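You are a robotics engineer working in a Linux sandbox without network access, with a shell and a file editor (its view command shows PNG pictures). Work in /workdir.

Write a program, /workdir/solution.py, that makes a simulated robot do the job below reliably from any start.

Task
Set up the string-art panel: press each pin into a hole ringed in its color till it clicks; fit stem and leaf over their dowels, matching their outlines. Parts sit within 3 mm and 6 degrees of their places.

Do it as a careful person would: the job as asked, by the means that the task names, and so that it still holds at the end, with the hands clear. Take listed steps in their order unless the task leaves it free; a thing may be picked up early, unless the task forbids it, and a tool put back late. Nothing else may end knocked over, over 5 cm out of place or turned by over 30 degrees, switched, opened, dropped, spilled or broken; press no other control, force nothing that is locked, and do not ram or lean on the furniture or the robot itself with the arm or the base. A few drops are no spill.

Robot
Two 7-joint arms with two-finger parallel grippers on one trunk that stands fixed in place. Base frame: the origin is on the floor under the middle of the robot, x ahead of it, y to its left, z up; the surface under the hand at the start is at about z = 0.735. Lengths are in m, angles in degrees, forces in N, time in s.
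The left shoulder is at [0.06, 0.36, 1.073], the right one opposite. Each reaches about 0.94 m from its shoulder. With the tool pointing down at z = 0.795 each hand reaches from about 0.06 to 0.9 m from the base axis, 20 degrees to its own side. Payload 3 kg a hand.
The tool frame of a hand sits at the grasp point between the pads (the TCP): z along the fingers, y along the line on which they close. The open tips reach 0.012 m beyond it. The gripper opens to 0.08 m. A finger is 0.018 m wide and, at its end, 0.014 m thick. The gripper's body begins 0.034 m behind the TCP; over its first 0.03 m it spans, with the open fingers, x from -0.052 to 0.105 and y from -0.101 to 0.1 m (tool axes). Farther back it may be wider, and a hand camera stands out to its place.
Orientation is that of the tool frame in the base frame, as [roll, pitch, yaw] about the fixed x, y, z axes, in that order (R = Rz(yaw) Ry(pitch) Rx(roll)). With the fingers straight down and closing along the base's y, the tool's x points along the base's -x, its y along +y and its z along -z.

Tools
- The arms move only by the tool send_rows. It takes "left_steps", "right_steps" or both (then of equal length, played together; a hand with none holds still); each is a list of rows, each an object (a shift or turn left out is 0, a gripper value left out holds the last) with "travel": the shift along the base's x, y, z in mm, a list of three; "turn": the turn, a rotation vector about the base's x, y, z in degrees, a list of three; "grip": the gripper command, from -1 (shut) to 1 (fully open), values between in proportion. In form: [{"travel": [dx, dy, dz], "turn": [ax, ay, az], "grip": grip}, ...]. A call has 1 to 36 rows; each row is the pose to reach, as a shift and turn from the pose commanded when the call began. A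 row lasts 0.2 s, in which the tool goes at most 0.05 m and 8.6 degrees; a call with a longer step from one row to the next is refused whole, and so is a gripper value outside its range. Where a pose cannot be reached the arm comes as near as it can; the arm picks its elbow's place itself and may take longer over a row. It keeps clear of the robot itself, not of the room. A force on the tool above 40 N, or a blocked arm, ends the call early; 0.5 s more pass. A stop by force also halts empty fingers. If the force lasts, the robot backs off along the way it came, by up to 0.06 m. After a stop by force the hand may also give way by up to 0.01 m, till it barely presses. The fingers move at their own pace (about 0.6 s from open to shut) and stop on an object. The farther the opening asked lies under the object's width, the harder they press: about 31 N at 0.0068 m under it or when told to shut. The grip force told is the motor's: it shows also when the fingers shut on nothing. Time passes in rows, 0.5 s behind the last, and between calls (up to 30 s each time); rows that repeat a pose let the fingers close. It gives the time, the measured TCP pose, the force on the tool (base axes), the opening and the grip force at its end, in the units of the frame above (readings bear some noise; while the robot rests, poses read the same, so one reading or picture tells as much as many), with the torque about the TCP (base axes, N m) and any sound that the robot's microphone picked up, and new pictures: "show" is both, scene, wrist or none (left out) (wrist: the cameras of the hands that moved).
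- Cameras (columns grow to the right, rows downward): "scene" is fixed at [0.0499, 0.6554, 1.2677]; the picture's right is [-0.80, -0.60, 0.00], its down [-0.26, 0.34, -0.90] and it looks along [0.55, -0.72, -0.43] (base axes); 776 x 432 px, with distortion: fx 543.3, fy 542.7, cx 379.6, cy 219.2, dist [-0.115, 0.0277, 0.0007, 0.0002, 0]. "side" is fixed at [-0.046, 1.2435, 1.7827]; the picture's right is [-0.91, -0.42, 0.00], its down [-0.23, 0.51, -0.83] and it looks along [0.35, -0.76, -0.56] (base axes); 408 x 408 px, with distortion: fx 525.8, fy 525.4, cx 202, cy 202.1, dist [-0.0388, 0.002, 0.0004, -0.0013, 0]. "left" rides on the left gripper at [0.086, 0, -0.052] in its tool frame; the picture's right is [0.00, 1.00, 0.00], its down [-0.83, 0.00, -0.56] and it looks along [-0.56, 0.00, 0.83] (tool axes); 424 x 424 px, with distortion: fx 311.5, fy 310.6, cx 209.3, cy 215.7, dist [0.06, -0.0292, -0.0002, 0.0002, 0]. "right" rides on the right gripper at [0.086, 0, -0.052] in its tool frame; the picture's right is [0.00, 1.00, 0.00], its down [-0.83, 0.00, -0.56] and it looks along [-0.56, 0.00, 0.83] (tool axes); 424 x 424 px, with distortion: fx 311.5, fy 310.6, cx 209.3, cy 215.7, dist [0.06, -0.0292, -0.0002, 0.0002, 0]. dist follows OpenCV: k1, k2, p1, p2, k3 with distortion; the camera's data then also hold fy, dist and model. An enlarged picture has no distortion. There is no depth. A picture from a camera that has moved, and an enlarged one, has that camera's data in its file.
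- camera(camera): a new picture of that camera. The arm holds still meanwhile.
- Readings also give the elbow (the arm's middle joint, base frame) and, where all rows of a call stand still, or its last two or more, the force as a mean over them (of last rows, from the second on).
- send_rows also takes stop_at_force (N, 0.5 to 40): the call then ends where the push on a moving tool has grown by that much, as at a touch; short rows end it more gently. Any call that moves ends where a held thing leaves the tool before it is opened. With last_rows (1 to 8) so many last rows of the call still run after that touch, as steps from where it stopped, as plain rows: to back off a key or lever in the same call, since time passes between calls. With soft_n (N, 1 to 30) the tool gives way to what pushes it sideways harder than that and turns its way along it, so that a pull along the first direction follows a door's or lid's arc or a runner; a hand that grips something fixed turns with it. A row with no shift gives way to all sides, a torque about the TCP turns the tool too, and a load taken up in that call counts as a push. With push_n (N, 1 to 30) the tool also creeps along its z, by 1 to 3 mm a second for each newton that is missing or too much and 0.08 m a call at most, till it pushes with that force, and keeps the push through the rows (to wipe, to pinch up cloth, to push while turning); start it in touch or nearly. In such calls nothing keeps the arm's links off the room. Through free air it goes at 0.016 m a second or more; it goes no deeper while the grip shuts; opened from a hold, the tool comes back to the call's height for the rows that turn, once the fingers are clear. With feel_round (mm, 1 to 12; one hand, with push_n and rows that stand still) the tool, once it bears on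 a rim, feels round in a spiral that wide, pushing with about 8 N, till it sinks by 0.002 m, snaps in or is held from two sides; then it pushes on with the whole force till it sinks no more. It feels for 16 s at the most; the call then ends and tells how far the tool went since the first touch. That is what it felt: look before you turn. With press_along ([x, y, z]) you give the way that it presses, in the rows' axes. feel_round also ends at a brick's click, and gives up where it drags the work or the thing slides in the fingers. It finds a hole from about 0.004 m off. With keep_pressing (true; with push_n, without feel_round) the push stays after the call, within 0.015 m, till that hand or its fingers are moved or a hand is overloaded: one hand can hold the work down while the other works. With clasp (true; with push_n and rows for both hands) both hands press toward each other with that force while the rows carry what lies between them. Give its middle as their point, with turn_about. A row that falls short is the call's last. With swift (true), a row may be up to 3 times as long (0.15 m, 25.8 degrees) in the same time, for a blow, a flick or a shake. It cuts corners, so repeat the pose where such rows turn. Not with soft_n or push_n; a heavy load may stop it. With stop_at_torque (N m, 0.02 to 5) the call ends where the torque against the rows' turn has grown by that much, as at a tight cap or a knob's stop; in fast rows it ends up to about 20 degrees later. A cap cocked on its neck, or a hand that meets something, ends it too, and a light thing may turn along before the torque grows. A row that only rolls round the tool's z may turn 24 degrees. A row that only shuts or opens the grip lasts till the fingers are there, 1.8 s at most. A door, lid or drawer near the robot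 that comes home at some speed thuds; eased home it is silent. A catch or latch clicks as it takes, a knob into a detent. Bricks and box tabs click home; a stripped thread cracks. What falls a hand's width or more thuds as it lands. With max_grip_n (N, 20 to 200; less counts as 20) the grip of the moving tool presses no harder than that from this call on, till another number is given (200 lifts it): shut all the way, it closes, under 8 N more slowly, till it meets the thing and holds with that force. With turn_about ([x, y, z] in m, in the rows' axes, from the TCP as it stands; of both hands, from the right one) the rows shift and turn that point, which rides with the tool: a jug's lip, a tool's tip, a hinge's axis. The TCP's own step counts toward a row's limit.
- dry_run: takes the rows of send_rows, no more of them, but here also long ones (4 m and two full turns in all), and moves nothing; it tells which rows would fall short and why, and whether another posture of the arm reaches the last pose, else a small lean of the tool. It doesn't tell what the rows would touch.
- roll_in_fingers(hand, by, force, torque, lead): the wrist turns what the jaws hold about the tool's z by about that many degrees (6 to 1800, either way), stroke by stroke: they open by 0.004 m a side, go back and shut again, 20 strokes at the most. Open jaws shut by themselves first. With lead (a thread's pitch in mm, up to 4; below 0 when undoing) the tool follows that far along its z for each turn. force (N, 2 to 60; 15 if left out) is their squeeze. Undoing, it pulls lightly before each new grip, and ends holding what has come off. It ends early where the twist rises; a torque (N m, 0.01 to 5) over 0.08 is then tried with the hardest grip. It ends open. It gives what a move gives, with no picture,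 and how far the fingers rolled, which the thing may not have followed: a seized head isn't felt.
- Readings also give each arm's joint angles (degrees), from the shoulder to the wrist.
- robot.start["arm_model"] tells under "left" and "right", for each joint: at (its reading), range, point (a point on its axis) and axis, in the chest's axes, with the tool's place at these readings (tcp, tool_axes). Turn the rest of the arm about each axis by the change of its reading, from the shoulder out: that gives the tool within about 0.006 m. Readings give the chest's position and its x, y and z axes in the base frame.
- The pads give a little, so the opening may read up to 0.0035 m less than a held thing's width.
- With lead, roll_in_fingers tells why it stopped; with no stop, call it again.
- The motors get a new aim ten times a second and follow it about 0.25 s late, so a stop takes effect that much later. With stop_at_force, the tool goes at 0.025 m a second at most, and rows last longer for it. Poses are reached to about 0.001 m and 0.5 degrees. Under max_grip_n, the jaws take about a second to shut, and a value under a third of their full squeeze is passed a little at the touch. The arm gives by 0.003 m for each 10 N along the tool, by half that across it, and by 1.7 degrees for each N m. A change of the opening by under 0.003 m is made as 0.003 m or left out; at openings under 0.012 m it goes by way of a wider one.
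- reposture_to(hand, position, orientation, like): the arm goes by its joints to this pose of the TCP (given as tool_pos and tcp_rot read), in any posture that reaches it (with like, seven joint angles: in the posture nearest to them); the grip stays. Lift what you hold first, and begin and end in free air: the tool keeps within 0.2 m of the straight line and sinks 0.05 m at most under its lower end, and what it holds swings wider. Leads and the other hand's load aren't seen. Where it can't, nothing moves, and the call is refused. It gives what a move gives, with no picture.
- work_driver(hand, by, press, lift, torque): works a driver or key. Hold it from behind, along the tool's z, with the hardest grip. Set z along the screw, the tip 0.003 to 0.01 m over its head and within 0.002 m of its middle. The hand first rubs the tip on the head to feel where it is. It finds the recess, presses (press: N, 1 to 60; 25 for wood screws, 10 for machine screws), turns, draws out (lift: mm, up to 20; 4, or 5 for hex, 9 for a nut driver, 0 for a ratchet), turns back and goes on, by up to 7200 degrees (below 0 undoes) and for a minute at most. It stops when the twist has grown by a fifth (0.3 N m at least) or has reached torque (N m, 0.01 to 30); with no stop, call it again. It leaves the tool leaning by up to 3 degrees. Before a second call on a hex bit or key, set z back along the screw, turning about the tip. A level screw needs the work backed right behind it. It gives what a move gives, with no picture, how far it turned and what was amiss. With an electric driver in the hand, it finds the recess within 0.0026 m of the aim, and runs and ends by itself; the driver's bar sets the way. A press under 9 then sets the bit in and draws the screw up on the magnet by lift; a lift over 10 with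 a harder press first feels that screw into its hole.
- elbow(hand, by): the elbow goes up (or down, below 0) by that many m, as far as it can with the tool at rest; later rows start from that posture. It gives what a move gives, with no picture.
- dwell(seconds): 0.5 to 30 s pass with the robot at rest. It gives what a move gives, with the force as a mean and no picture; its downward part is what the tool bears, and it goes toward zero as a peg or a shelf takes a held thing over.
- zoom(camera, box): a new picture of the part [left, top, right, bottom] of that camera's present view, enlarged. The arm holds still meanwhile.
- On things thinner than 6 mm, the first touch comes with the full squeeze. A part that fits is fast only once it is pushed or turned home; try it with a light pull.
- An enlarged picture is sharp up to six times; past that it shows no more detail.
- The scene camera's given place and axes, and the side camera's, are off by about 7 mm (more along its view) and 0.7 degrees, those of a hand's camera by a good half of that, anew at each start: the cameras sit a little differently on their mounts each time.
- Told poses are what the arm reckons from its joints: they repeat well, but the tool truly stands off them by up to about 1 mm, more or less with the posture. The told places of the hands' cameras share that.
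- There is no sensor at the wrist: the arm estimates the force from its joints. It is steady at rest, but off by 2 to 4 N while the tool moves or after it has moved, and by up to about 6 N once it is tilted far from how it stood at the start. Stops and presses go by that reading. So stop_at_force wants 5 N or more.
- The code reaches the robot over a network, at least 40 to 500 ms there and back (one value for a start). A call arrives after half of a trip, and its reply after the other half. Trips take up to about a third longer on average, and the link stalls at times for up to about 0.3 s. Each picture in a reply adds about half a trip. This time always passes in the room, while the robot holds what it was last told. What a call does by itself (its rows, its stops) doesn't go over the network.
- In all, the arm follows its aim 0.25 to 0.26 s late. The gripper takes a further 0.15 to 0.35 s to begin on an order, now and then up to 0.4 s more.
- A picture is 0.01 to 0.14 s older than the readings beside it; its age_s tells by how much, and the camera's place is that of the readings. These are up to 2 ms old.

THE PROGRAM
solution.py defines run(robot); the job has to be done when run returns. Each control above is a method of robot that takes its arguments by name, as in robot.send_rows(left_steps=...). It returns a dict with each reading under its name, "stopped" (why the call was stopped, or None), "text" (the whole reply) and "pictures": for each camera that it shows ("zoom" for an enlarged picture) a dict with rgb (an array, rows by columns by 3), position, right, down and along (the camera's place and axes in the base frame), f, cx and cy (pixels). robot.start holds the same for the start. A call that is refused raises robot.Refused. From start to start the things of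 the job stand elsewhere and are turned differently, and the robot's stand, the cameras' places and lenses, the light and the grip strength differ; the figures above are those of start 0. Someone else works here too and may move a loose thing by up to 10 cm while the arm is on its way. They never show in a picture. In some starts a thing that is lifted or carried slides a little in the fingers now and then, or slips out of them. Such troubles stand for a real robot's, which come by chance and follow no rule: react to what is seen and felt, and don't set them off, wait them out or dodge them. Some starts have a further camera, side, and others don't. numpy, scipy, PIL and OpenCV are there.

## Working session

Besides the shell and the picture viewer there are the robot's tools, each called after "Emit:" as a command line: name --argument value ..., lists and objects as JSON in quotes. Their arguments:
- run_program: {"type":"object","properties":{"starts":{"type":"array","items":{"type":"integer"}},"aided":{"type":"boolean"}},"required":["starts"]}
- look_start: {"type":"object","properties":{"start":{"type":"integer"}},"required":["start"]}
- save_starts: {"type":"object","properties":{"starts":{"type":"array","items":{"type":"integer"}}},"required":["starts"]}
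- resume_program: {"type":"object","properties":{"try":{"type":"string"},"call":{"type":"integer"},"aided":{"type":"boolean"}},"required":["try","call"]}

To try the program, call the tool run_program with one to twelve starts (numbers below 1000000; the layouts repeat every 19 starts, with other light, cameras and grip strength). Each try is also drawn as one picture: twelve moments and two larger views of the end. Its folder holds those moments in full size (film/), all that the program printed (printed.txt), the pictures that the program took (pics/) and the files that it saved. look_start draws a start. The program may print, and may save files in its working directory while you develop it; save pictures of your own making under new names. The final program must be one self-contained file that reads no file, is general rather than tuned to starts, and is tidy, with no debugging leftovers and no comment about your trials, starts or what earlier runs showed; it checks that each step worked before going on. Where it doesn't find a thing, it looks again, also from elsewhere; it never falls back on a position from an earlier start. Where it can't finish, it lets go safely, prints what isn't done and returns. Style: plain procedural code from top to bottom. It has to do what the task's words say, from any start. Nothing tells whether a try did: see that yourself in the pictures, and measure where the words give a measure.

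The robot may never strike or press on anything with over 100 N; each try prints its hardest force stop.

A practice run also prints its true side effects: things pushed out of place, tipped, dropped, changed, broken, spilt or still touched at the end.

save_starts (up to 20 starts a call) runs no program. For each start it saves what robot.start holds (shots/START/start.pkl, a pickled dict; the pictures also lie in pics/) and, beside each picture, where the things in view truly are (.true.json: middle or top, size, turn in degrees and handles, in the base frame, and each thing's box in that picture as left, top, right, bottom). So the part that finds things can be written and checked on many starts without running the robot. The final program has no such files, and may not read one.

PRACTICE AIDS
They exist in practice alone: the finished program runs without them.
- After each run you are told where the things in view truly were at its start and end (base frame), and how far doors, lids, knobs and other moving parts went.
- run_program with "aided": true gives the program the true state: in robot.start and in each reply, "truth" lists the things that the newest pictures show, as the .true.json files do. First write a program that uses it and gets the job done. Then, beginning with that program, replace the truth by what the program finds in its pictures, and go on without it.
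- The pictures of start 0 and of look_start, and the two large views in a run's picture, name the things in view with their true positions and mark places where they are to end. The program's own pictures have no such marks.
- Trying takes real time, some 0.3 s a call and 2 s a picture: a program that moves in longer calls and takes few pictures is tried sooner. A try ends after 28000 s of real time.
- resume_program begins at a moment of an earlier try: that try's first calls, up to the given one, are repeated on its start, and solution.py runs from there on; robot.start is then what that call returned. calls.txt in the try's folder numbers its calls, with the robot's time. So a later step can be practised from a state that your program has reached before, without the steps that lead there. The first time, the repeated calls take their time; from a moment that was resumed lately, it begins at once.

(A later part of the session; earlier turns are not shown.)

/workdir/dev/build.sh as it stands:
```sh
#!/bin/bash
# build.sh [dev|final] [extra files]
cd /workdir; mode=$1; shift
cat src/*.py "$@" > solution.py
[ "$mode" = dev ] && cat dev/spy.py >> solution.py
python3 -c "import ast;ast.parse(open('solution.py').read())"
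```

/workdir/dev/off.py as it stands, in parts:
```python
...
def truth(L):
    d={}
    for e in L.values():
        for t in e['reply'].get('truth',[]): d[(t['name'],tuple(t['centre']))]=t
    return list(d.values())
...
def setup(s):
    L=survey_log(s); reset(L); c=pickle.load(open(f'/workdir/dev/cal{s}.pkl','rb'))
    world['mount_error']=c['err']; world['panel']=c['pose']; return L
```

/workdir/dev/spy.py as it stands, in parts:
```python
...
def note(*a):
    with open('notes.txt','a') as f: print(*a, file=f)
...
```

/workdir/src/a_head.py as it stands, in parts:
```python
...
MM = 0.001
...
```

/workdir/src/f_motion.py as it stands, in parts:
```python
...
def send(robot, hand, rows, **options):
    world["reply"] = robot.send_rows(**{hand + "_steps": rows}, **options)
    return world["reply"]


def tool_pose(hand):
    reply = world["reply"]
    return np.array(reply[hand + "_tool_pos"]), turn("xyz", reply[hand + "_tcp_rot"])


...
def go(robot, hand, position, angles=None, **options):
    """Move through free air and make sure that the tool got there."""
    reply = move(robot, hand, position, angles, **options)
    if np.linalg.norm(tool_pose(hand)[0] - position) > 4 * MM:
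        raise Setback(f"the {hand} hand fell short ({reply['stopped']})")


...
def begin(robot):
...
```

```bash
cd /workdir; cat runs/006_start0/notes.txt | cut -c1-260; ls pics | head -80; cat dev/t5.py dev/t6.py dev/mont.py; cat dev/t3.py dev/t4.py
```

```text
1 3.4  L 14 [0.5725, 0.1938, 0.9611] [-46.9, -46.8, -0.0] F [0.4, -1.5, -2.0] w 0.0799 0.0 q [-5, 2, 24, 139, 102, 19, -123] 
2 6.6  L 13 [0.4998, 0.1502, 0.9301] [-90.0, -90.1, 0.1] F [-1.0, 0.4, -3.1] w 0.0799 0.0 q [-15, 22, 16, 138, 88, 85, -158] 
3 8.4 set_opening L 2 [0.4998, 0.1502, 0.9301] [-90.0, -90.0, 0.1] F [-0.9, 0.4, -3.2] w 0.0302 0.1 q [-15, 22, 16, 138, 88, 85, -158] 
4 10.4  R 7 [0.4269, -0.206, 0.9021] [-0.1, 30.0, 0.2] F [-0.4, 0.3, 1.8] w 0.0799 0.0 q [10, 7, 9, 136, 9, 67, 14] 
5 look zoom right [150, 159, 276, 285]
   fit white [400.7, -215.0, 742.5] ax [-0.348, 0.925, -0.153] d [0.7, 0.0, 0.0] m 0.76
6 12.6 set_opening R 2 [0.4269, -0.2062, 0.9023] [-0.1, 30.0, 0.1] F [-0.2, 0.5, 2.0] w 0.0275 0.1 q [10, 7, 9, 136, 9, 66, 14] 
7 16.2  R 15 [0.4011, -0.2152, 0.7786] [-69.1, -0.1, -0.0] F [1.1, 0.5, -0.1] w 0.0275 0.0 q [31, 15, -5, 159, 10, 6, 85] 
8 look zoom right [133, 179, 297, 343]
   fit white [400.4, -215.0, 742.5] ax [-0.347, 0.923, -0.166] d [-0.4, -0.0, 0.0] m 0.84
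9 18.4  R 3 [0.4006, -0.2146, 0.748] [-69.6, -0.1, -0.0] F [-0.5, 0.9, 0.9] w 0.0275 0.1 q [27, 22, -1, 157, 13, 1, 83] 
10 19.8 set_opening R 2 [0.4005, -0.2147, 0.7481] [-69.6, -0.1, -0.0] F [-0.5, 0.9, 1.2] w 0.0128 31.0 q [27, 21, -1, 157, 13, 1, 83] 
11 21.2  R 4 [0.4001, -0.2147, 0.8289] [-69.6, -0.1, -0.0] F [-0.4, 0.0, -1.7] w 0.0128 30.7 q [37, 3, -13, 161, 2, 16, 91] 
12 look zoom right [140, 258, 294, 412]
   fit white [-1.2, -0.3, 6.3] ax [0.984, -0.008, 0.181] d [-1.0, -0.1, 0.7] m 0.81
13 26.6  R 23 [0.5003, -0.057, 0.9092] [89.8, 0.1, -0.1] F [1.4, 0.1, 0.7] w 0.0128 30.8 q [29, 12, 6, 130, -2, 39, -54] 
14 29.9  R 13 [0.4994, -0.0561, 0.9093] [89.9, -84.5, 0.3] F [3.0, 0.6, -1.1] w 0.0128 31.6 q [-5, 24, 20, 135, 98, 72, -159] 
15 31.9  L 7 [0.4995, -0.0145, 0.8845] [-90.0, -90.1, 0.2] F [-1.9, 0.9, -4.1] w 0.0302 0.0 q [-2, 34, 25, 128, 104, 71, -164] 
16 look zoom left [0, 0, 424, 424]
17 look zoom left [148, 245, 262, 359]
   fit white [499.2, -52.0, 911.5] ax [0.008, 0.01, -1.0] d [-0.5, -2.3, 1.6] m 0.66
18 look zoom right [140, 258, 292, 410]
   fit white [499.4, -49.9, 909.7] ax [0.015, 0.095, -0.995] d [-0.3, -0.3, -0.2] m 0.77
   fit white [499.4, -50.3, 909.0] ax [0.01, 0.064, -0.998] d [-0.3, -0.6, -0.9] m 0.64
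19 34.1  L 5 [0.4998, -0.0461, 0.8837] [-90.0, -89.9, -0.1] F [-2.1, 1.4, -2.9] w 0.0302 0.0 q [1, 36, 26, 125, 106, 69, -164] 
20 35.5 set_opening L 2 [0.4994, -0.0461, 0.8838] [-90.1, -89.8, -0.2] F [-3.8, 0.6, -3.1] w 0.0047 30.9 q [1, 36, 26, 125, 106, 69, -165] 
21  camera taken
22 37.1 set_opening R 2 [0.4995, -0.056, 0.9091] [89.9, -84.4, 0.3] F [2.3, 0.8, -0.6] w 0.0257 0.0 q [-5, 24, 20, 135, 98, 72, -159] 
23 40.1  R 12 [0.4998, -0.0498, 0.9149] [90.2, -5.1, -0.2] F [0.0, 1.3, 0.8] w 0.0257 0.0 q [25, 11, 10, 131, 4, 36, -59] 
24 look zoom left [131, 278, 277, 424]
25 look zoom right [149, 263, 285, 399]
   fit white [500.0, -50.4, 909.5] ax [0.007, 0.05, -0.999] d [0.6, -0.1, 0.5] m 0.22
   fit white [500.2, -51.0, 909.4] ax [0.009, 0.043, -0.999] d [0.8, -0.7, 0.4] m 0.62
   fit white [500.2, -50.6, 909.2] ax [0.024, 0.044, -0.999] d [0.8, -0.3, 0.2] m 0.42
26 41.9 set_opening R 2 [0.4999, -0.0498, 0.9149] [90.2, -5.1, -0.2] F [1.2, 1.7, 1.0] w 0.013 30.9 q [25, 11, 10, 131, 4, 35, -60] 
27  camera taken
28 43.5 set_opening L 2 [0.4996, -0.0461, 0.8837] [-90.1, -89.8, -0.2] F [-1.8, 1.0, -4.2] w 0.0297 0.1 q [1, 36, 26, 125, 106, 69, -165] 
29 44.7  L 3 [0.5, -0.0159, 0.8843] [-89.9, -90.0, -0.0] F [-1.2, 1.0, -4.1] w 0.0297 0.0 q [-2, 34, 25, 128, 104, 71, -164] 
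30 47.3  L 10 [0.4995, 0.2198, 0.9302] [-89.9, -90.0, -0.0] F [-2.0, 1.2, -3.6] w 0.0297 0.1 q [-20, 22, 11, 137, 79, 90, -158] 
31 50.8  R 14 [0.4996, -0.0501, 0.9105] [0.1, -0.1, 0.1] F [-1.4, 0.3, 0.1] w 0.013 30.7 q [35, 12, 0, 130, 0, 39, 35] 
32 52.8  R 7 [0.5731, -0.1523, 0.8129] [-0.3, 0.0, 0.2] F [-0.2, -0.6, 0.3] w 0.013 31.2 q [27, 26, -5, 126, 4, 28, 20] 
33 look zoom right [149, 264, 285, 400]
   fit white [-0.0, -0.4, 6.9] ax [0.069, -0.014, 0.998] d [-0.0, -0.4, 1.9] m 0.65
34 54.0  R 2 [0.5725, -0.1506, 0.7906] [0.0, -3.9, -0.1] F [-0.8, 1.2, 0.5] w 0.013 30.7 q [28, 29, -5, 128, 3, 20, 21] 
35 55.0  R 2 [0.5723, -0.1507, 0.7894] [0.0, -3.9, -0.1] F [-0.6, 1.9, 1.1] w 0.013 30.7 q [28, 29, -5, 128, 3, 20, 21] 
36 look zoom right [149, 259, 283, 393]
   fit white [0.2, -0.4, 6.7] ax [0.066, -0.012, 0.998] d [0.3, -0.0, -0.2] m 0.68
37 57.2  R 7 [0.573, -0.1514, 0.7838] [0.0, -3.9, -0.1] F [-0.4, 0.8, 2.2] w 0.013 31.3 q [28, 30, -5, 128, 3, 19, 20] 
38 look zoom right [160, 235, 270, 345]
39 58.4  R 2 [0.5732, -0.1514, 0.7829] [0.0, -3.9, -0.1] F [-0.7, 1.0, 4.1] w 0.013 31.3 q [28, 30, -5, 128, 3, 19, 20] 
40 59.4  R 2 [0.573, -0.1513, 0.7822] [0.0, -3.9, -0.1] F [-0.6, 0.8, 4.2] w 0.013 30.9 q [28, 30, -5, 128, 3, 19, 20] 
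41 60.4  R 2 [0.5729, -0.1516, 0.7816] [0.0, -3.9, -0.1] F [-0.9, 0.8, 5.0] w 0.013 30.8 q [28, 30, -5, 128, 3, 19, 20] 
42 61.4  R 2 [0.5731, -0.1514, 0.7806] [0.0, -3.9, -0.1] F [-0.2, 1.1, 4.3] w 0.013 31.3 q [28, 30, -5, 127, 3, 19, 20] 
43 62.4  R 2 [0.573, -0.1514, 0.7797] [0.0, -3.9, -0.1] F [-0.9, 1.0, 4.8] w 0.013 31.6 q [28, 30, -5, 127, 3, 19, 20] 
44 63.4  R 2 [0.573, -0.1514, 0.7794] [0.0, -3.9, -0.1] F [-1.4, 0.8, 6.3] w 0.013 30.5 q [28, 30, -5, 127, 3, 19, 20] 
45 64.4  R 2 [0.573, -0.1516, 0.7787] [0.0, -3.9, -0.1] F [-1.7, 0.4, 7.8] w 0.013 30.8 q [28, 31, -5, 127, 3, 19, 20] 
46 65.5  R 2 [0.5731, -0.1516, 0.7786] [0.0, -3.9, -0.1] F [-2.1, 0.2, 9.0] w 0.013 30.5 q [28, 31, -5, 127, 3, 19, 20] 
47 66.5  R 2 [0.5732, -0.1516, 0.7781] [0.0, -4.1, -0.2] F [-0.7, 1.0, 10.7] w 0.013 31.2 q [28, 31, -5, 127, 4, 18, 20] 
48 67.5  R 2 [0.5734, -0.1515, 0.7773] [0.0, -3.9, -0.1] F [-2.1, -0.9, 12.4] w 0.013 30.7 q [28, 31, -5, 127, 4, 18, 20] 
49 68.5  R 2 [0.5732, -0.1515, 0.7761] [0.0, -4.0, -0.2] F [-0.7, -0.1, 10.1] w 0.013 30.6 q [28, 31, -5, 127, 4, 18, 20] 
50 69.5  R 2 [0.5732, -0.1517, 0.7744] [0.0, -3.9, -0.1] F [-2.6, -0.7, 8.8] w 0.013 31.0 q [28, 31, -5, 127, 4, 18, 20] {'heard': 'snap'}
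51 70.5  R 2 [0.5732, -0.1517, 0.7742] [0.0, -4.0, -0.2] F [-1.2, 0.5, 9.1] w 0.013 30.8 q [28, 31, -5, 127, 4, 18, 20] 
52 71.5  R 2 [0.5734, -0.1515, 0.7737] [0.0, -4.1, -0.2] F [-1.5, 0.0, 10.6] w 0.013 30.8 q [28, 31, -5, 127, 4, 18, 20] 
53 72.5  R 2 [0.5735, -0.1515, 0.7736] [0.0, -4.0, -0.2] F [-2.0, -0.1, 11.5] w 0.013 30.8 q [28, 31, -5, 127, 4, 18, 20] 
54 73.5  R 2 [0.5738, -0.1515, 0.7734] [0.0, -4.1, -0.2] F [-1.2, -1.7, 13.2] w 0.013 31.2 q [28, 31, -5, 127, 4, 18, 20] 
55 74.5  R 2 [0.574, -0.1517, 0.773] [0.0, -4.2, -0.2] F [-2.8, -2.3, 15.5] w 0.013 30.7 q [28, 32, -5, 127, 4, 18, 20] 
56 75.6  R 2 [0.574, -0.1517, 0.7728] [0.0, -4.2, -0.2] F [-3.5, -2.5, 17.5] w 0.013 30.9 q [28, 32, -5, 127, 4, 18, 20] 
57 76.6  R 2 [0.5742, -0.1516, 0.7726] [-0.1, -4.2, -0.0] F [-4.4, -3.3, 20.1] w 0.013 31.0 q [28, 32, -5, 127, 3, 18, 21] 
58 77.6  R 2 [0.5742, -0.1516, 0.7726] [-0.1, -4.2, -0.0] F [-4.2, -3.1, 20.0] w 0.013 31.0 q [28, 32, -5, 127, 3, 18, 21] 
59 look zoom right [151, 278, 283, 410]
60 80.0 set_opening R 2 [0.5736, -0.1519, 0.7726] [0.0, -4.2, -0.0] F [-0.3, 0.2, 0.4] w 0.0279 0.0 q [28, 32, -5, 127, 3, 18, 21] 
61 81.2  R 3 [0.5727, -0.1517, 0.7935] [-0.1, -4.2, -0.0] F [1.1, 0.6, 1.1] w 0.0279 0.0 q [28, 28, -6, 128, 3, 20, 21] 
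real time 61.27240467071533
from off import *
ims=[]
for s in map(int,sys.argv[1:]):
    L=setup(s); x=[t for t in truth(L) if t['name']=='pin holder'][0]['centre']
    g=make_grid([x[0]-0.26,x[1]-0.55],[x[0]+0.32,x[1]+0.27],0.741,MM)
    im,_=overhead(SV(L),g,'rgb'); ims.append(im[::-1,::-1].astype(np.uint8))
mont(ims,'/tmp/a.png',2,1,sys.argv[1:])
from off import *
from multiprocessing import Pool
def job(s):
    cv2.setNumThreads(1)
    L=setup(s); T=truth(L); t0=time.time(); out=[]
    C=[]
    for v in SV(L):
        c=v['eye']+v['axes'][:,2]*0.36
        for p in spot_parts(v,['white','orange','stem','leaf'],c-0.24,c+0.24,0.735):
            q=fit_part([v],p,[3,3,.5,2,2,10],2*MM); C.append((p,q))
    best={}; fp=[]
    for p,q in C:
        pin=p['kind'] not in OUTLINES
        c=q['at']+(q['axes'][:,2]*0.01 if pin else q['axes'][:,0]*0.0018*(p['kind']=='stem'))
        m=[(i,t) for i,t in enumerate(T) if t['name']==('string pin' if pin else p['kind']+' cutout') and np.linalg.norm((c-t['centre'])[:2])<0.005]
        if m: best.setdefault(m[0][0],[]).append((round(p['score'],2),round(q['match'],2),round(np.linalg.norm((c-m[0][1]['centre'])[:2])*1000,1),p['kind'][0], '' if pin else round((np.degrees(np.arctan2(q['axes'][1,0],q['axes'][0,0]))-m[0][1]['yaw'])%360)))
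        else: fp.append((round(p['score'],2),round(q['match'],2),p['kind'],p['at'][:2].round(2).tolist()))
    return f"{s} {time.time()-t0:.0f}s "+' '.join(('/'.join(map(str,max(best[i]))) if i in best else 'MISS') for i,t in enumerate(T) if t['name'] in ('string pin','stem cutout','leaf cutout'))+f"\n     FP {len(fp)} {sorted(fp)[::-1][:3]}"
with Pool(2) as P:
    for r in P.imap(job,range(19)): print(r)
import sys
from PIL import Image, ImageDraw
def mont(files, out, cols=3, scale=1.0, labels=None):
    ims=[Image.open(f).convert('RGB') if isinstance(f,str) else Image.fromarray(f).convert('RGB') for f in files]
    w=int(max(i.size[0] for i in ims)*scale); h=int(max(i.size[1] for i in ims)*scale)
    rows=(len(ims)+cols-1)//cols
    W=Image.new('RGB',(w*cols,h*rows))
    for j,im in enumerate(ims):
        im=im.resize((int(im.size[0]*scale),int(im.size[1]*scale)),Image.LANCZOS)
        lab = labels[j] if labels else (files[j].split('/')[-1] if isinstance(files[j],str) else str(j))
        ImageDraw.Draw(im).text((2,2),lab,fill=(255,255,0))
        W.paste(im,((j%cols)*w,(j//cols)*h))
    W.save(out)
if __name__=='__main__':
    mont(sys.argv[4:], sys.argv[1], int(sys.argv[2]), float(sys.argv[3]))
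from util import *
from mont import mont
dc=np.array([-2.45e-3,-3.5e-3,2.5e-3,*np.radians([0.35,-0.02,-0.09]),0.001])
def proj(p,X):
    R=camR(p); c=p['position']+R@dc[:3]; R=R@Rot.from_rotvec(dc[3:6]).as_matrix()
    q=(X-c)@R; f=p['f']*(1+dc[6]); return np.stack([q[...,0]/q[...,2]*f+p['cx'],q[...,1]/q[...,2]*f+p['cy']],-1)
def rect(p,c,yaw,half,n=700,grid=0.005):
    g=(np.arange(n)-n/2)*2*half/n; U,V=np.meshgrid(g,-g); a=np.radians(yaw)
    X=np.stack([c[0]+U*np.cos(a)-V*np.sin(a),c[1]+U*np.sin(a)+V*np.cos(a),np.full_like(U,c[2])],-1)
    uv=proj(p,X).astype(np.float32); im=cv2.remap(p['rgb'],uv[...,0],uv[...,1],cv2.INTER_CUBIC)
    o=im.copy()
    for k in range(-20,21):
        x=int(round(n/2+k*grid/(2*half)*n))
        if 0<=x<n: o[x,:]=o[:,x]=(0,0,255) if k else (255,0,0)
    return (im*0.6+o*0.4).astype(np.uint8)
L=load('../runs/002_start0/log.pkl')
mont([rect(L['a_half']['pic'],[0.568+0.065,-0.09-0.03,0.753],-90,0.05),rect(L['c_full']['pic'],[0.516,-0.284,0.747],75,0.035),rect(L['d_full']['pic'],[0.705,-0.32,0.747],12,0.035)],'/tmp/a.png',3,0.8)
from off import *
for s in range(19):
    L=survey_log(s); reset(L); t=time.time()
    pose=search_panel(SV(L),[0.2,-0.55],[0.95,0.35],4*MM,np.radians(np.arange(0,360,4)))
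    out={}; 
    for h in ('right','left'):
        r=solve_mount([V(L,f'cal_{h}_{k}') for k in range(4)],pose); out[h]=r
    T=[t for t in truth(L) if t['name']=='string-art panel'][0]
    f=lambda p:np.append((p[:3]-T['centre']-[0,0,0.004])*1000,(np.degrees(p[3])-T['yaw']+180)%360-180).round(1)
    print(s,f(pose),*[('None' if out[h] is None else f'{f(out[h][1])} {(out[h][0][:3]*1000).round(1)} {np.degrees(out[h][0][3:]).round(1)}') for h in out],'%.1fs'%(time.time()-t))
    pickle.dump(dict(err={h:(out[h][0] if out[h] else np.zeros(6)) for h in out},pose=out['right'][1]),open(f'cal{s}.pkl','wb'))
```

View /workdir/start0/pics/000_scene.png

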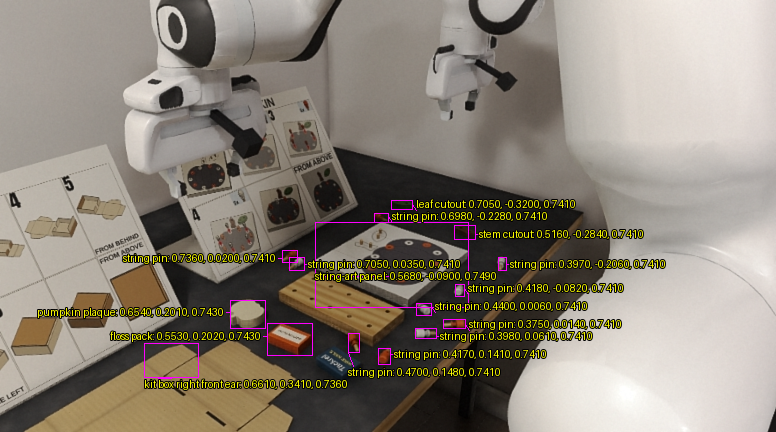

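```bash
cd /workdir/dev; python3 t5.py 4 9 10 15; cp /tmp/a.png /tmp/a1.png;  python3 t5.py 11 12 14 17; cp /tmp/a.png /tmp/a2.png; python3 -c "
from off import *
L=setup(9)
for t in truth(L): print({k:v for k,v in t.items() if k!='box'})
"
```

```text
{'name': 'string-art panel', 'centre': [0.568, -0.09, 0.749], 'size': [0.21, 0.21, 0.028], 'yaw': -90.0, 'tilt': 0, 'foot_top_z': [0.735, 0.763]}
{'name': 'stem cutout', 'centre': [0.467, -0.264, 0.741], 'size': [0.024, 0.045, 0.012], 'yaw': 84.0, 'tilt': 0, 'foot_top_z': [0.735, 0.747]}
{'name': 'leaf cutout', 'centre': [0.413, -0.339, 0.741], 'size': [0.055, 0.028, 0.012], 'yaw': 27.0, 'tilt': 0, 'foot_top_z': [0.735, 0.747]}
{'name': 'string pin', 'centre': [0.398, -0.117, 0.741], 'size': [0.014, 0.014, 0.033], 'yaw': 75.0, 'tilt': 81, 'foot_top_z': [0.73, 0.752]}
{'name': 'string pin', 'centre': [0.418, -0.185, 0.741], 'size': [0.014, 0.014, 0.033], 'yaw': -120.0, 'tilt': 81, 'foot_top_z': [0.73, 0.752]}
{'name': 'string pin', 'centre': [0.616, 0.041, 0.741], 'size': [0.014, 0.014, 0.033], 'yaw': -139.0, 'tilt': 81, 'foot_top_z': [0.73, 0.752]}
{'name': 'string pin', 'centre': [0.393, -0.013, 0.741], 'size': [0.014, 0.014, 0.033], 'yaw': 168.0, 'tilt': 81, 'foot_top_z': [0.73, 0.752]}
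{'name': 'string pin', 'centre': [0.713, -0.113, 0.741], 'size': [0.014, 0.014, 0.033], 'yaw': -41.0, 'tilt': 81, 'foot_top_z': [0.73, 0.752]}
{'name': 'string pin', 'centre': [0.441, 0.076, 0.741], 'size': [0.014, 0.014, 0.033], 'yaw': 48.0, 'tilt': 81, 'foot_top_z': [0.731, 0.751]}
{'name': 'string pin', 'centre': [0.524, 0.154, 0.741], 'size': [0.014, 0.014, 0.033], 'yaw': 146.0, 'tilt': 81, 'foot_top_z': [0.73, 0.752]}
{'name': 'string pin', 'centre': [0.705, 0.025, 0.741], 'size': [0.014, 0.014, 0.033], 'yaw': -49.0, 'tilt': 81, 'foot_top_z': [0.73, 0.752]}
{'name': 'string pin', 'centre': [0.397, 0.036, 0.741], 'size': [0.014, 0.014, 0.033], 'yaw': -57.0, 'tilt': 81, 'foot_top_z': [0.73, 0.752]}
{'name': 'string pin', 'centre': [0.393, 0.136, 0.741], 'size': [0.014, 0.014, 0.033], 'yaw': -4.0, 'tilt': 81, 'foot_top_z': [0.732, 0.751]}
{'name': 'pin holder', 'centre': [0.548, 0.09, 0.745], 'size': [0.084, 0.2, 0.02], 'yaw': -90.0, 'tilt': 0, 'foot_top_z': [0.735, 0.755]}
{'name': 'nail tin', 'centre': [0.458, 0.2, 0.743], 'size': [0.056, 0.038, 0.016], 'yaw': -6.0, 'tilt': 0, 'foot_top_z': [0.735, 0.751]}
{'name': 'floss pack', 'centre': [0.553, 0.202, 0.743], 'size': [0.058, 0.034, 0.016], 'yaw': 7.0, 'tilt': 0, 'foot_top_z': [0.735, 0.751]}
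{'name': 'leaflet', 'centre': [0.86, -0.069, 0.868], 'size': [0.42, 0.193, 0.265], 'yaw': -95.0, 'tilt': 0, 'foot_top_z': [0.735, 1.0]}
{'name': 'pumpkin plaque', 'centre': [0.654, 0.201, 0.743], 'size': [0.057, 0.053, 0.016], 'yaw': -10.0, 'tilt': 0, 'foot_top_z': [0.735, 0.751]}
{'name': 'kit box left side', 'centre': [0.455, 0.443, 0.736], 'moves': 'turns', 'axis': [0.0, 1.0, 0.0], 'pivot': [0.482, 0.443, 0.736], 'now': -0.0, 'shut_open': [90.0, 0.0]}
{'name': 'kit box left front ear', 'centre': [0.455, 0.341, 0.736], 'handles': [[0.466, 0.318, 0.736]], 'moves': 'turns', 'axis': [-1.0, 0.0, 0.0], 'pivot': [0.454, 0.37, 0.736], 'now': -0.0, 'shut_open': [90.0, 0.0]}
```

View /tmp/a1.png

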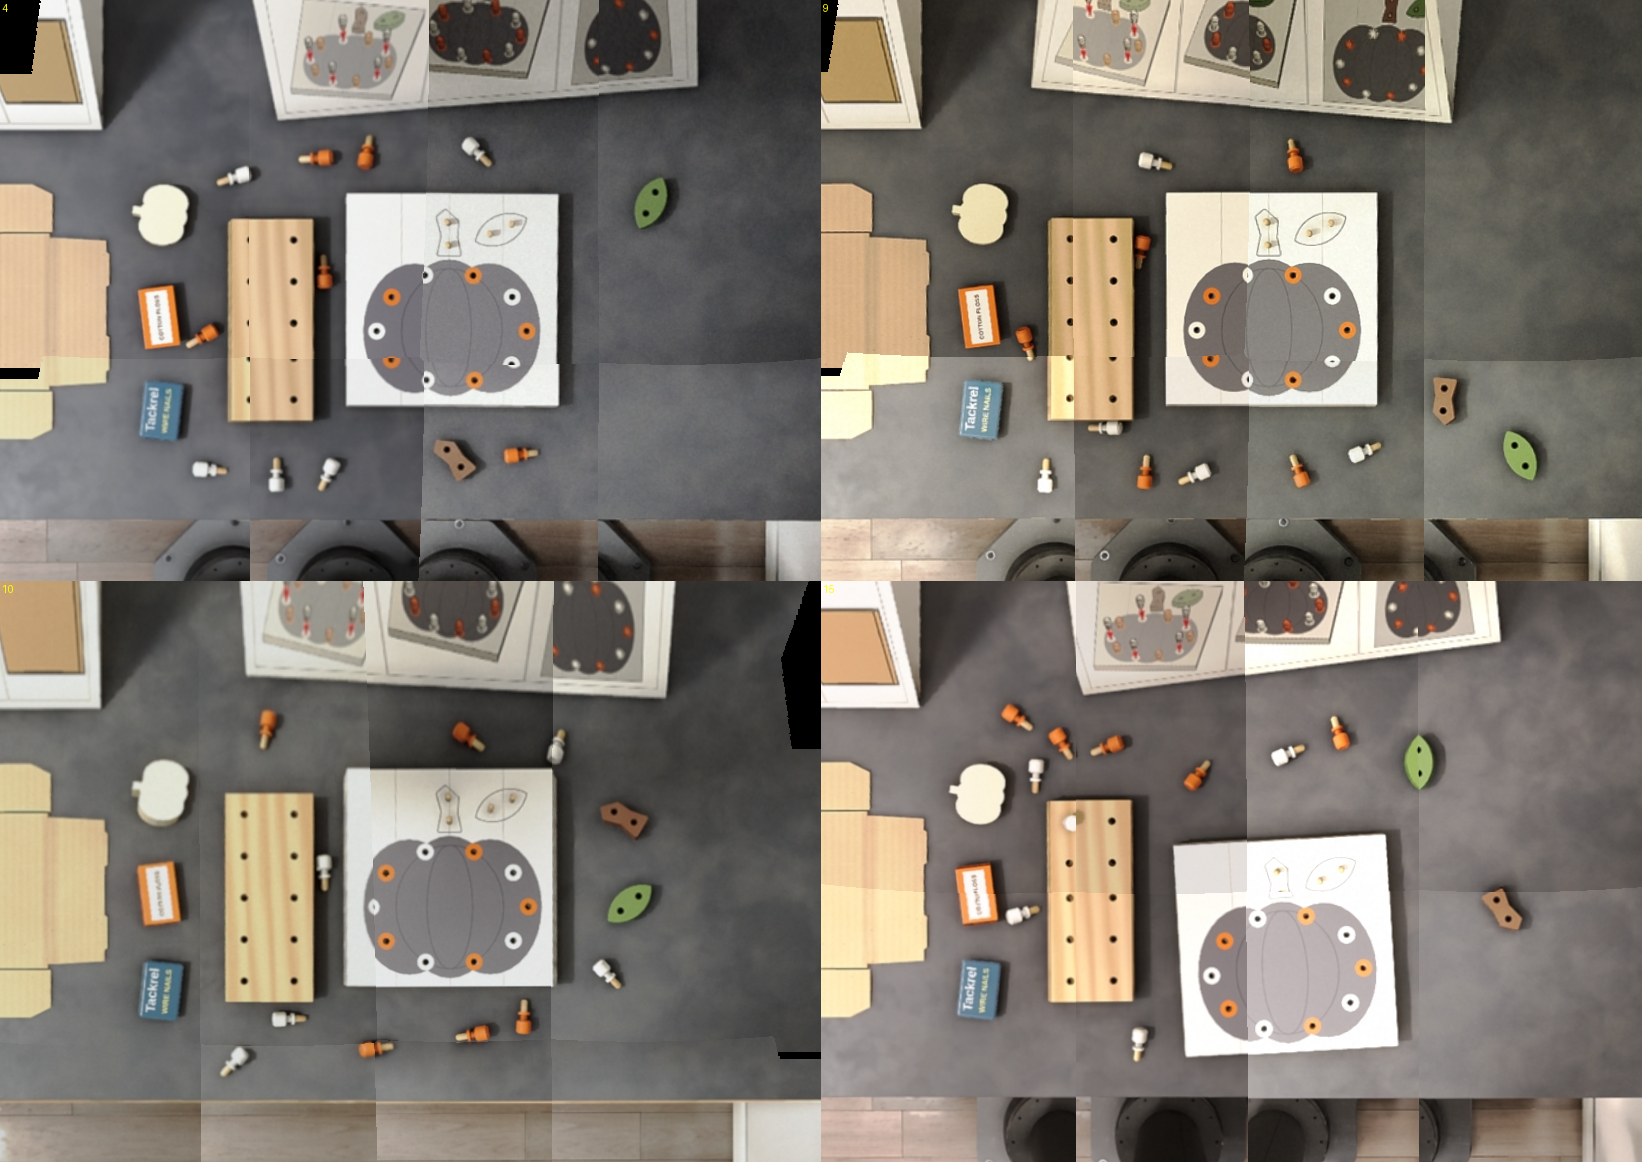

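View /tmp/a2.png

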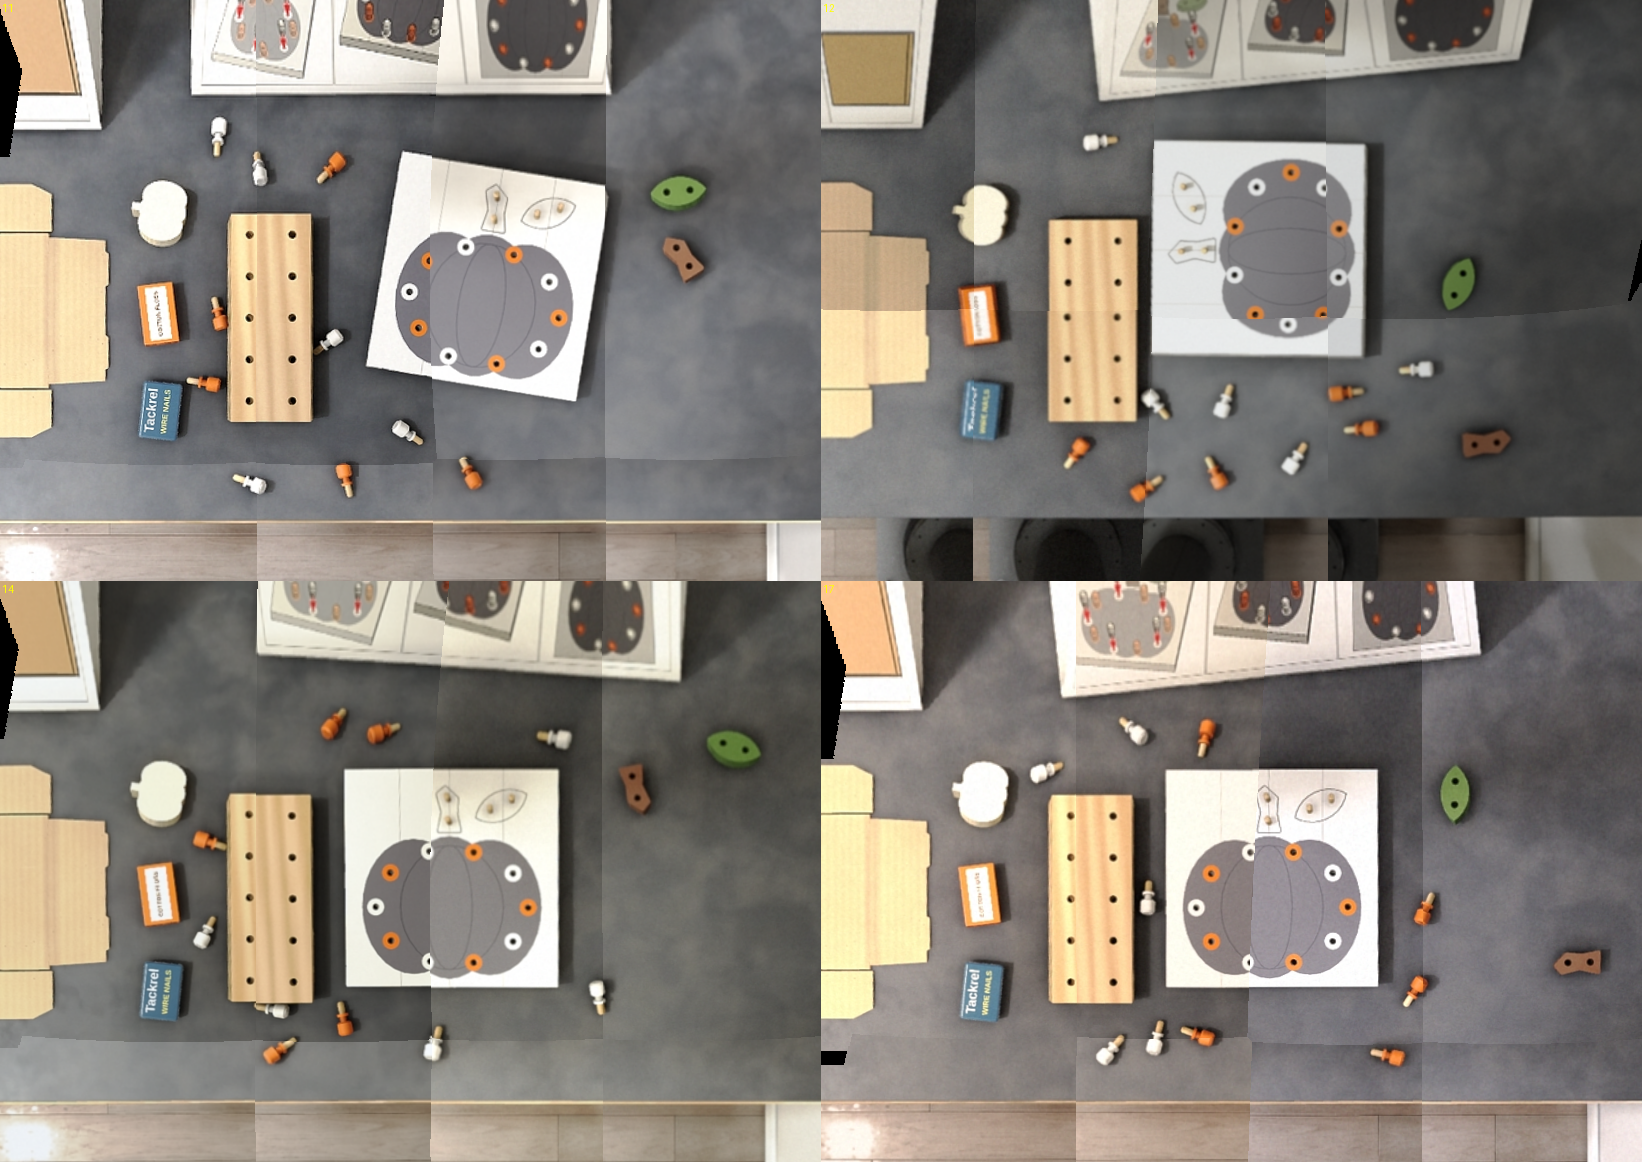

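```bash
cd /workdir; cat > dev/x2.py <<'EOF'


def run(robot):
    begin(robot)
    note([j['range'] for j in robot.start['arm_model']['left']['joints']] if 'joints' in robot.start['arm_model']['left'] else robot.start['arm_model']['left'])
    aim=[tool_pose('right')[0]]
    def rel(d,n=1,**o):
        d=np.array(d,float)
        rows=[{'travel':(d*(k+1)/n).tolist()} for k in range(n)]
        send(robot,'right',rows+rows[-1:],**o); aim[0]=aim[0]+d*MM
        note('      d',d.tolist(),'err',((tool_pose('right')[0]-aim[0])/MM).round(1).tolist())
    rel([20,120,-130],6)
    for rep in range(2):
        for d in ([0,0,-20],[0,0,-5],[0.3,0,0],[0.3,0,0],[0.3,0,0],[0,0.3,0],[0,0.3,0],[0,-0.3,0],[0,-0.3,0],[0,-0.3,0],[0,-0.3,0],[0,0,0],[0,0,-5],[0.5,0.5,-3],[-0.5,-0.5,-3],[0,0,-10]): rel(d)
        rel([-60,-40,46],3)
    rel([0,0,60],3)
    for x in (0.5,0.66):
        for roll in (-20,0,20):
            try:
                note('== x',x,'roll',roll)
                go(robot,'left',[x,0.0,0.90],[-90,-90,-roll])
                go(robot,'right',[x,-0.08,0.925],[90,-5,roll])
                go(robot,'right',[x,-0.08,0.925],[90,-88,roll])
                robot.camera(camera='scene')
            except Setback as e: note(e)
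    for roll in (-20,20):
        try: go(robot,'left',[0.48,0.40,0.95],[-90,-90,roll]); robot.camera(camera='side')
        except Setback as e: note(e)
EOF
dev/build.sh dev dev/x2.py
```

```text
(no output)
```

Emit:
run_program --starts '[0]'

```text
start 0: the program ran to its end; ended at 103 s after 65 calls; force stops 0; side effects: none; picture: runs/007_start0/film.png
truly, at the start (base frame, m): string-art panel middle [0.568, -0.09, 0.749], turned -90.0 degrees; stem cutout middle [0.516, -0.284, 0.741], turned 75.0 degrees; leaf cutout middle [0.705, -0.32, 0.741], turned 12.0 degrees; string pin middle [0.375, 0.014, 0.741], turned 87.0 degrees; string pin middle [0.44, 0.006, 0.741], turned -77.0 degrees; string pin middle [0.417, 0.141, 0.741], turned -123.0 degrees; string pin middle [0.705, 0.035, 0.741], turned 90.0 degrees; string pin middle [0.698, -0.228, 0.741], turned 127.0 degrees; string pin middle [0.398, 0.061, 0.741], turned 176.0 degrees; string pin middle [0.47, 0.148, 0.741], turned -163.0 degrees; string pin middle [0.418, -0.082, 0.741], turned -122.0 degrees; string pin middle [0.736, 0.02, 0.741], turned 137.0 degrees; string pin middle [0.397, -0.206, 0.741], turned 163.0 degrees; pumpkin plaque middle [0.654, 0.201, 0.743], turned -10.0 degrees; floss pack middle [0.553, 0.202, 0.743], turned 7.0 degrees; kit box right front ear middle [0.661, 0.341, 0.736], turned to -0.0 degrees (shut 90.0, open 0.0)
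truly, at the end (base frame, m): string-art panel middle [0.568, -0.09, 0.749], turned -90.0 degrees; stem cutout middle [0.516, -0.284, 0.741], turned 75.0 degrees; leaf cutout middle [0.705, -0.32, 0.741], turned 12.0 degrees; string pin middle [0.375, 0.014, 0.741], turned 87.0 degrees; string pin middle [0.44, 0.006, 0.741], turned -77.0 degrees; string pin middle [0.417, 0.141, 0.741], turned -123.0 degrees; string pin middle [0.705, 0.035, 0.741], turned 90.0 degrees; string pin middle [0.698, -0.228, 0.741], turned 127.0 degrees; string pin middle [0.398, 0.061, 0.741], turned 176.0 degrees; string pin middle [0.47, 0.148, 0.741], turned -163.0 degrees; string pin middle [0.418, -0.082, 0.741], turned -122.0 degrees; string pin middle [0.736, 0.02, 0.741], turned 137.0 degrees; string pin middle [0.397, -0.206, 0.741], turned 163.0 degrees; kit box left side middle [0.455, 0.443, 0.736], turned to -0.0 degrees (shut 90.0, open 0.0); kit box left front ear middle [0.455, 0.341, 0.736], turned to -0.0 degrees (shut 90.0, open 0.0); kit box middle [0.558, 0.443, 0.736], turned 0.0 degrees
truly, parts that move: kit box right front ear turns from 90 (shut) to 0 (open) degrees: -0 at the start, -0 to -0 on the way, -0 at the end; kit box left side turns from 90 (shut) to 0 (open) degrees: -0 at the start, -0 to -0 on the way, -0 at the end; kit box left front ear turns from 90 (shut) to 0 (open) degrees: -0 at the start, -0 to -0 on the way, -0 at the end
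```

```bash
cd /workdir; head -1 runs/007_start0/notes.txt | cut -c1-900; grep ' d \[' runs/007_start0/notes.txt; sed -n '/== x 0.5 roll -20/,$p' runs/007_start0/notes.txt | cut -c1-200; ls runs/007_start0/pics
```

```text
{'at': [7.03, 13.87, 4.58, 112.11, -1.38, 54.06, 12.25], 'range': [[-164.0, 164.0], [-99.0, 99.0], [-164.0, 164.0], [6.0, 174.0], [-164.0, 164.0], [-33.0, 179.0], [-209.0, 119.0]], 'point': [[0.06, 0.36, 0.0], [0.06, 0.36, 0.0], [0.1352, 0.3507, 0.3068], [0.2136, 0.3344, 0.2871], [0.5652, 0.26, 0.1285], [0.5652, 0.26, 0.1285], [0.6512, 0.2413, 0.0215]], 'axis': [[0.0, 0.0, -1.0], [0.1223, 0.9925, 0.0], [-0.238, 0.0293, -0.9708], [0.1988, 0.9799, -0.0191], [-0.7913, 0.172, 0.5868], [0.2127, 0.9771, 0.0004], [-0.0002, -0.0003, 1.0]], 'slides': [False, False, False, False, False, False, False], 'tcp': [0.6512, 0.2414, -0.0785], 'tool_axes': [[-1.0, 0.0006, -0.0002], [0.0006, 1.0, 0.0003], [0.0002, 0.0003, -1.0]]}
      d [20.0, 120.0, -130.0] err [-0.5, -0.1, -0.2]
      d [0.0, 0.0, -20.0] err [-0.1, 0.1, -0.0]
      d [0.0, 0.0, -5.0] err [-0.1, -0.1, -0.1]
      d [0.3, 0.0, 0.0] err [-0.4, -0.1, -0.0]
      d [0.3, 0.0, 0.0] err [-0.7, -0.1, -0.1]
      d [0.3, 0.0, 0.0] err [-0.1, 0.3, -0.1]
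      d [0.0, 0.3, 0.0] err [-0.1, 0.0, -0.0]
      d [0.0, 0.3, 0.0] err [-0.1, -0.3, -0.1]
      d [0.0, -0.3, 0.0] err [-0.1, 0.0, -0.1]
      d [0.0, -0.3, 0.0] err [-0.1, 0.3, -0.1]
      d [0.0, -0.3, 0.0] err [-0.1, 0.6, -0.1]
      d [0.0, -0.3, 0.0] err [0.7, 0.2, 0.2]
      d [0.0, 0.0, 0.0] err [0.7, 0.3, 0.2]
      d [0.0, 0.0, -5.0] err [0.0, -0.2, 0.0]
      d [0.5, 0.5, -3.0] err [0.1, -0.0, -0.4]
      d [-0.5, -0.5, -3.0] err [-0.1, -0.2, 0.2]
      d [0.0, 0.0, -10.0] err [0.1, -0.1, -0.2]
      d [-60.0, -40.0, 46.0] err [0.2, 0.1, -0.4]
      d [0.0, 0.0, -20.0] err [0.1, 0.1, -0.0]
      d [0.0, 0.0, -5.0] err [0.2, 0.2, -0.1]
      d [0.3, 0.0, 0.0] err [-0.1, 0.2, -0.0]
      d [0.3, 0.0, 0.0] err [-0.4, 0.2, -0.0]
      d [0.3, 0.0, 0.0] err [0.1, 0.2, -0.0]
      d [0.0, 0.3, 0.0] err [0.1, -0.1, 0.1]
      d [0.0, 0.3, 0.0] err [0.0, -0.4, 0.1]
      d [0.0, -0.3, 0.0] err [0.1, -0.1, 0.1]
      d [0.0, -0.3, 0.0] err [0.1, 0.2, 0.1]
      d [0.0, -0.3, 0.0] err [0.1, 0.5, 0.1]
      d [0.0, -0.3, 0.0] err [0.8, 0.3, -0.0]
      d [0.0, 0.0, 0.0] err [0.7, 0.3, -0.0]
      d [0.0, 0.0, -5.0] err [0.4, 0.1, 0.4]
      d [0.5, 0.5, -3.0] err [0.3, -0.4, -0.3]
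      d [-0.5, -0.5, -3.0] err [0.5, -0.0, 0.2]
      d [0.0, 0.0, -10.0] err [0.5, -0.1, 0.2]
      d [-60.0, -40.0, 46.0] err [0.0, 0.1, -0.6]
      d [0.0, 0.0, 60.0] err [-0.3, 0.3, 0.2]
== x 0.5 roll -20
37 42.2  L 15 [0.5726, 0.1165, 0.9452] [-46.4, -46.5, 10.5] F [0.2, 1.3, -2.0] w 0.0799 0.0 q [-11, 10, 37, 133, 101, 17, -113] 
38 45.6  L 14 [0.5004, 0.0005, 0.9003] [-90.1, -90.3, 19.7] F [-2.3, 1.6, -3.4] w 0.0799 0.1 q [-14, 35, 36, 130, 99, 67, -144] 
39 49.6  R 17 [0.4997, -0.0798, 0.9247] [90.1, -5.1, -19.9] F [-0.3, 1.0, 1.4] w 0.0799 0.1 q [18, 15, 11, 120, 13, 61, -68] 
40 52.8  R 13 [0.5001, -0.0804, 0.9257] [90.2, -88.2, -20.1] F [1.9, -0.4, -1.1] w 0.0799 0.0 q [-6, 23, 17, 136, 95, 79, -138] 
41  camera taken
== x 0.5 roll 0
42 54.4  L 4 [0.5002, 0.0003, 0.9003] [-90.1, -90.0, -0.0] F [-1.0, 1.6, -4.1] w 0.0799 0.0 q [-14, 34, 35, 130, 99, 67, -163] 
43 58.0  R 15 [0.5002, -0.0804, 0.9243] [89.9, -4.7, 0.4] F [0.0, -0.2, 0.9] w 0.0799 0.1 q [19, 7, 12, 135, 4, 36, -61] 
44 61.2  R 13 [0.5003, -0.0797, 0.9256] [90.3, -88.2, 0.0] F [2.0, 2.1, -0.9] w 0.0799 0.1 q [-6, 22, 17, 136, 96, 79, -158] 
45  camera taken
== x 0.5 roll 20
46 62.8  L 4 [0.4993, -0.0006, 0.8994] [-90.1, -89.9, -19.9] F [-2.4, 0.7, -3.0] w 0.0799 0.1 q [-13, 34, 34, 130, 100, 68, -184] 
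47 66.5  R 15 [0.4995, -0.0795, 0.9249] [90.0, -5.1, 20.0] F [1.7, -0.5, 0.7] w 0.0799 0.1 q [42, 4, -11, 145, -24, 12, -37] 
48 70.0  R 13 [0.5002, -0.0811, 0.9244] [90.3, -87.7, 19.9] F [0.9, 0.9, -0.6] w 0.0799 0.0 q [-11, 23, 22, 136, 95, 77, -179] 
49  camera taken
== x 0.66 roll -20
50 72.2  L 7 [0.6603, 0.0006, 0.9] [-89.9, -89.9, 20.2] F [-1.2, 1.4, -4.2] w 0.0799 0.0 q [-8, 49, 28, 100, 88, 66, -127] 
51 76.4  R 18 [0.6599, -0.0797, 0.926] [89.9, -5.0, -19.7] F [0.4, -0.2, -0.4] w 0.0799 0.0 q [19, 39, 3, 82, 10, 76, -71] 
52 79.7  R 13 [0.6601, -0.0801, 0.9245] [90.3, -88.1, -19.6] F [3.8, 0.3, -1.7] w 0.0799 0.0 q [-16, 44, 28, 105, 81, 70, -124] 
53  camera taken
== x 0.66 roll 0
54 81.2  L 4 [0.6602, -0.0002, 0.9008] [-90.2, -89.9, -0.1] F [-2.3, 1.5, -3.7] w 0.0799 0.0 q [-8, 49, 28, 99, 87, 66, -147] 
55 84.8  R 15 [0.6606, -0.0805, 0.9251] [89.7, -4.9, 0.4] F [1.2, -0.6, -0.2] w 0.0799 0.1 q [24, 28, 1, 103, 6, 47, -69] 
56 88.1  R 13 [0.6591, -0.0798, 0.9253] [90.2, -88.2, 0.0] F [2.7, 1.7, -2.4] w 0.0799 0.0 q [-19, 44, 32, 106, 80, 68, -144] 
57  camera taken
== x 0.66 roll 20
58 89.7  L 4 [0.6596, -0.0002, 0.8999] [-90.2, -90.0, -20.0] F [-2.1, 1.7, -3.8] w 0.0799 0.1 q [-8, 50, 29, 99, 87, 66, -167] 
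59 93.3  R 15 [0.6603, -0.0799, 0.925] [90.1, -4.9, 20.1] F [0.3, 0.0, -0.5] w 0.0799 0.0 q [40, 24, -15, 117, 4, 20, -67] 
60 96.5  R 13 [0.6602, -0.0812, 0.925] [89.9, -87.9, 20.4] F [3.0, 1.5, -1.1] w 0.0799 0.1 q [-31, 50, 46, 107, 72, 58, -163] 
61  camera taken
62 100.6  L 16 [0.4804, 0.3999, 0.9495] [-89.8, -90.3, -20.2] F [-1.3, 1.9, -4.8] w 0.0799 0.1 q [-43, 24, 11, 128, 58, 102, -174] 
63  camera taken
64 102.8  L 7 [0.48, 0.4006, 0.9498] [-90.1, -89.9, 20.2] F [-1.1, 2.6, -3.9] w 0.0799 0.1 q [-40, 24, 8, 128, 59, 102, -134] 
65  camera taken
real time 44.38528323173523
000_left.json
000_left.png
000_right.json
000_right.png
000_scene.json
000_scene.png
000_side.json
000_side.png
050_scene.json
050_scene.png
055_scene.json
055_scene.png
060_scene.json
060_scene.png
065_scene.json
065_scene.png
070_scene.json
070_scene.png
075_scene.json
075_scene.png
077_side.json
077_side.png
080_side.json
080_side.png
```

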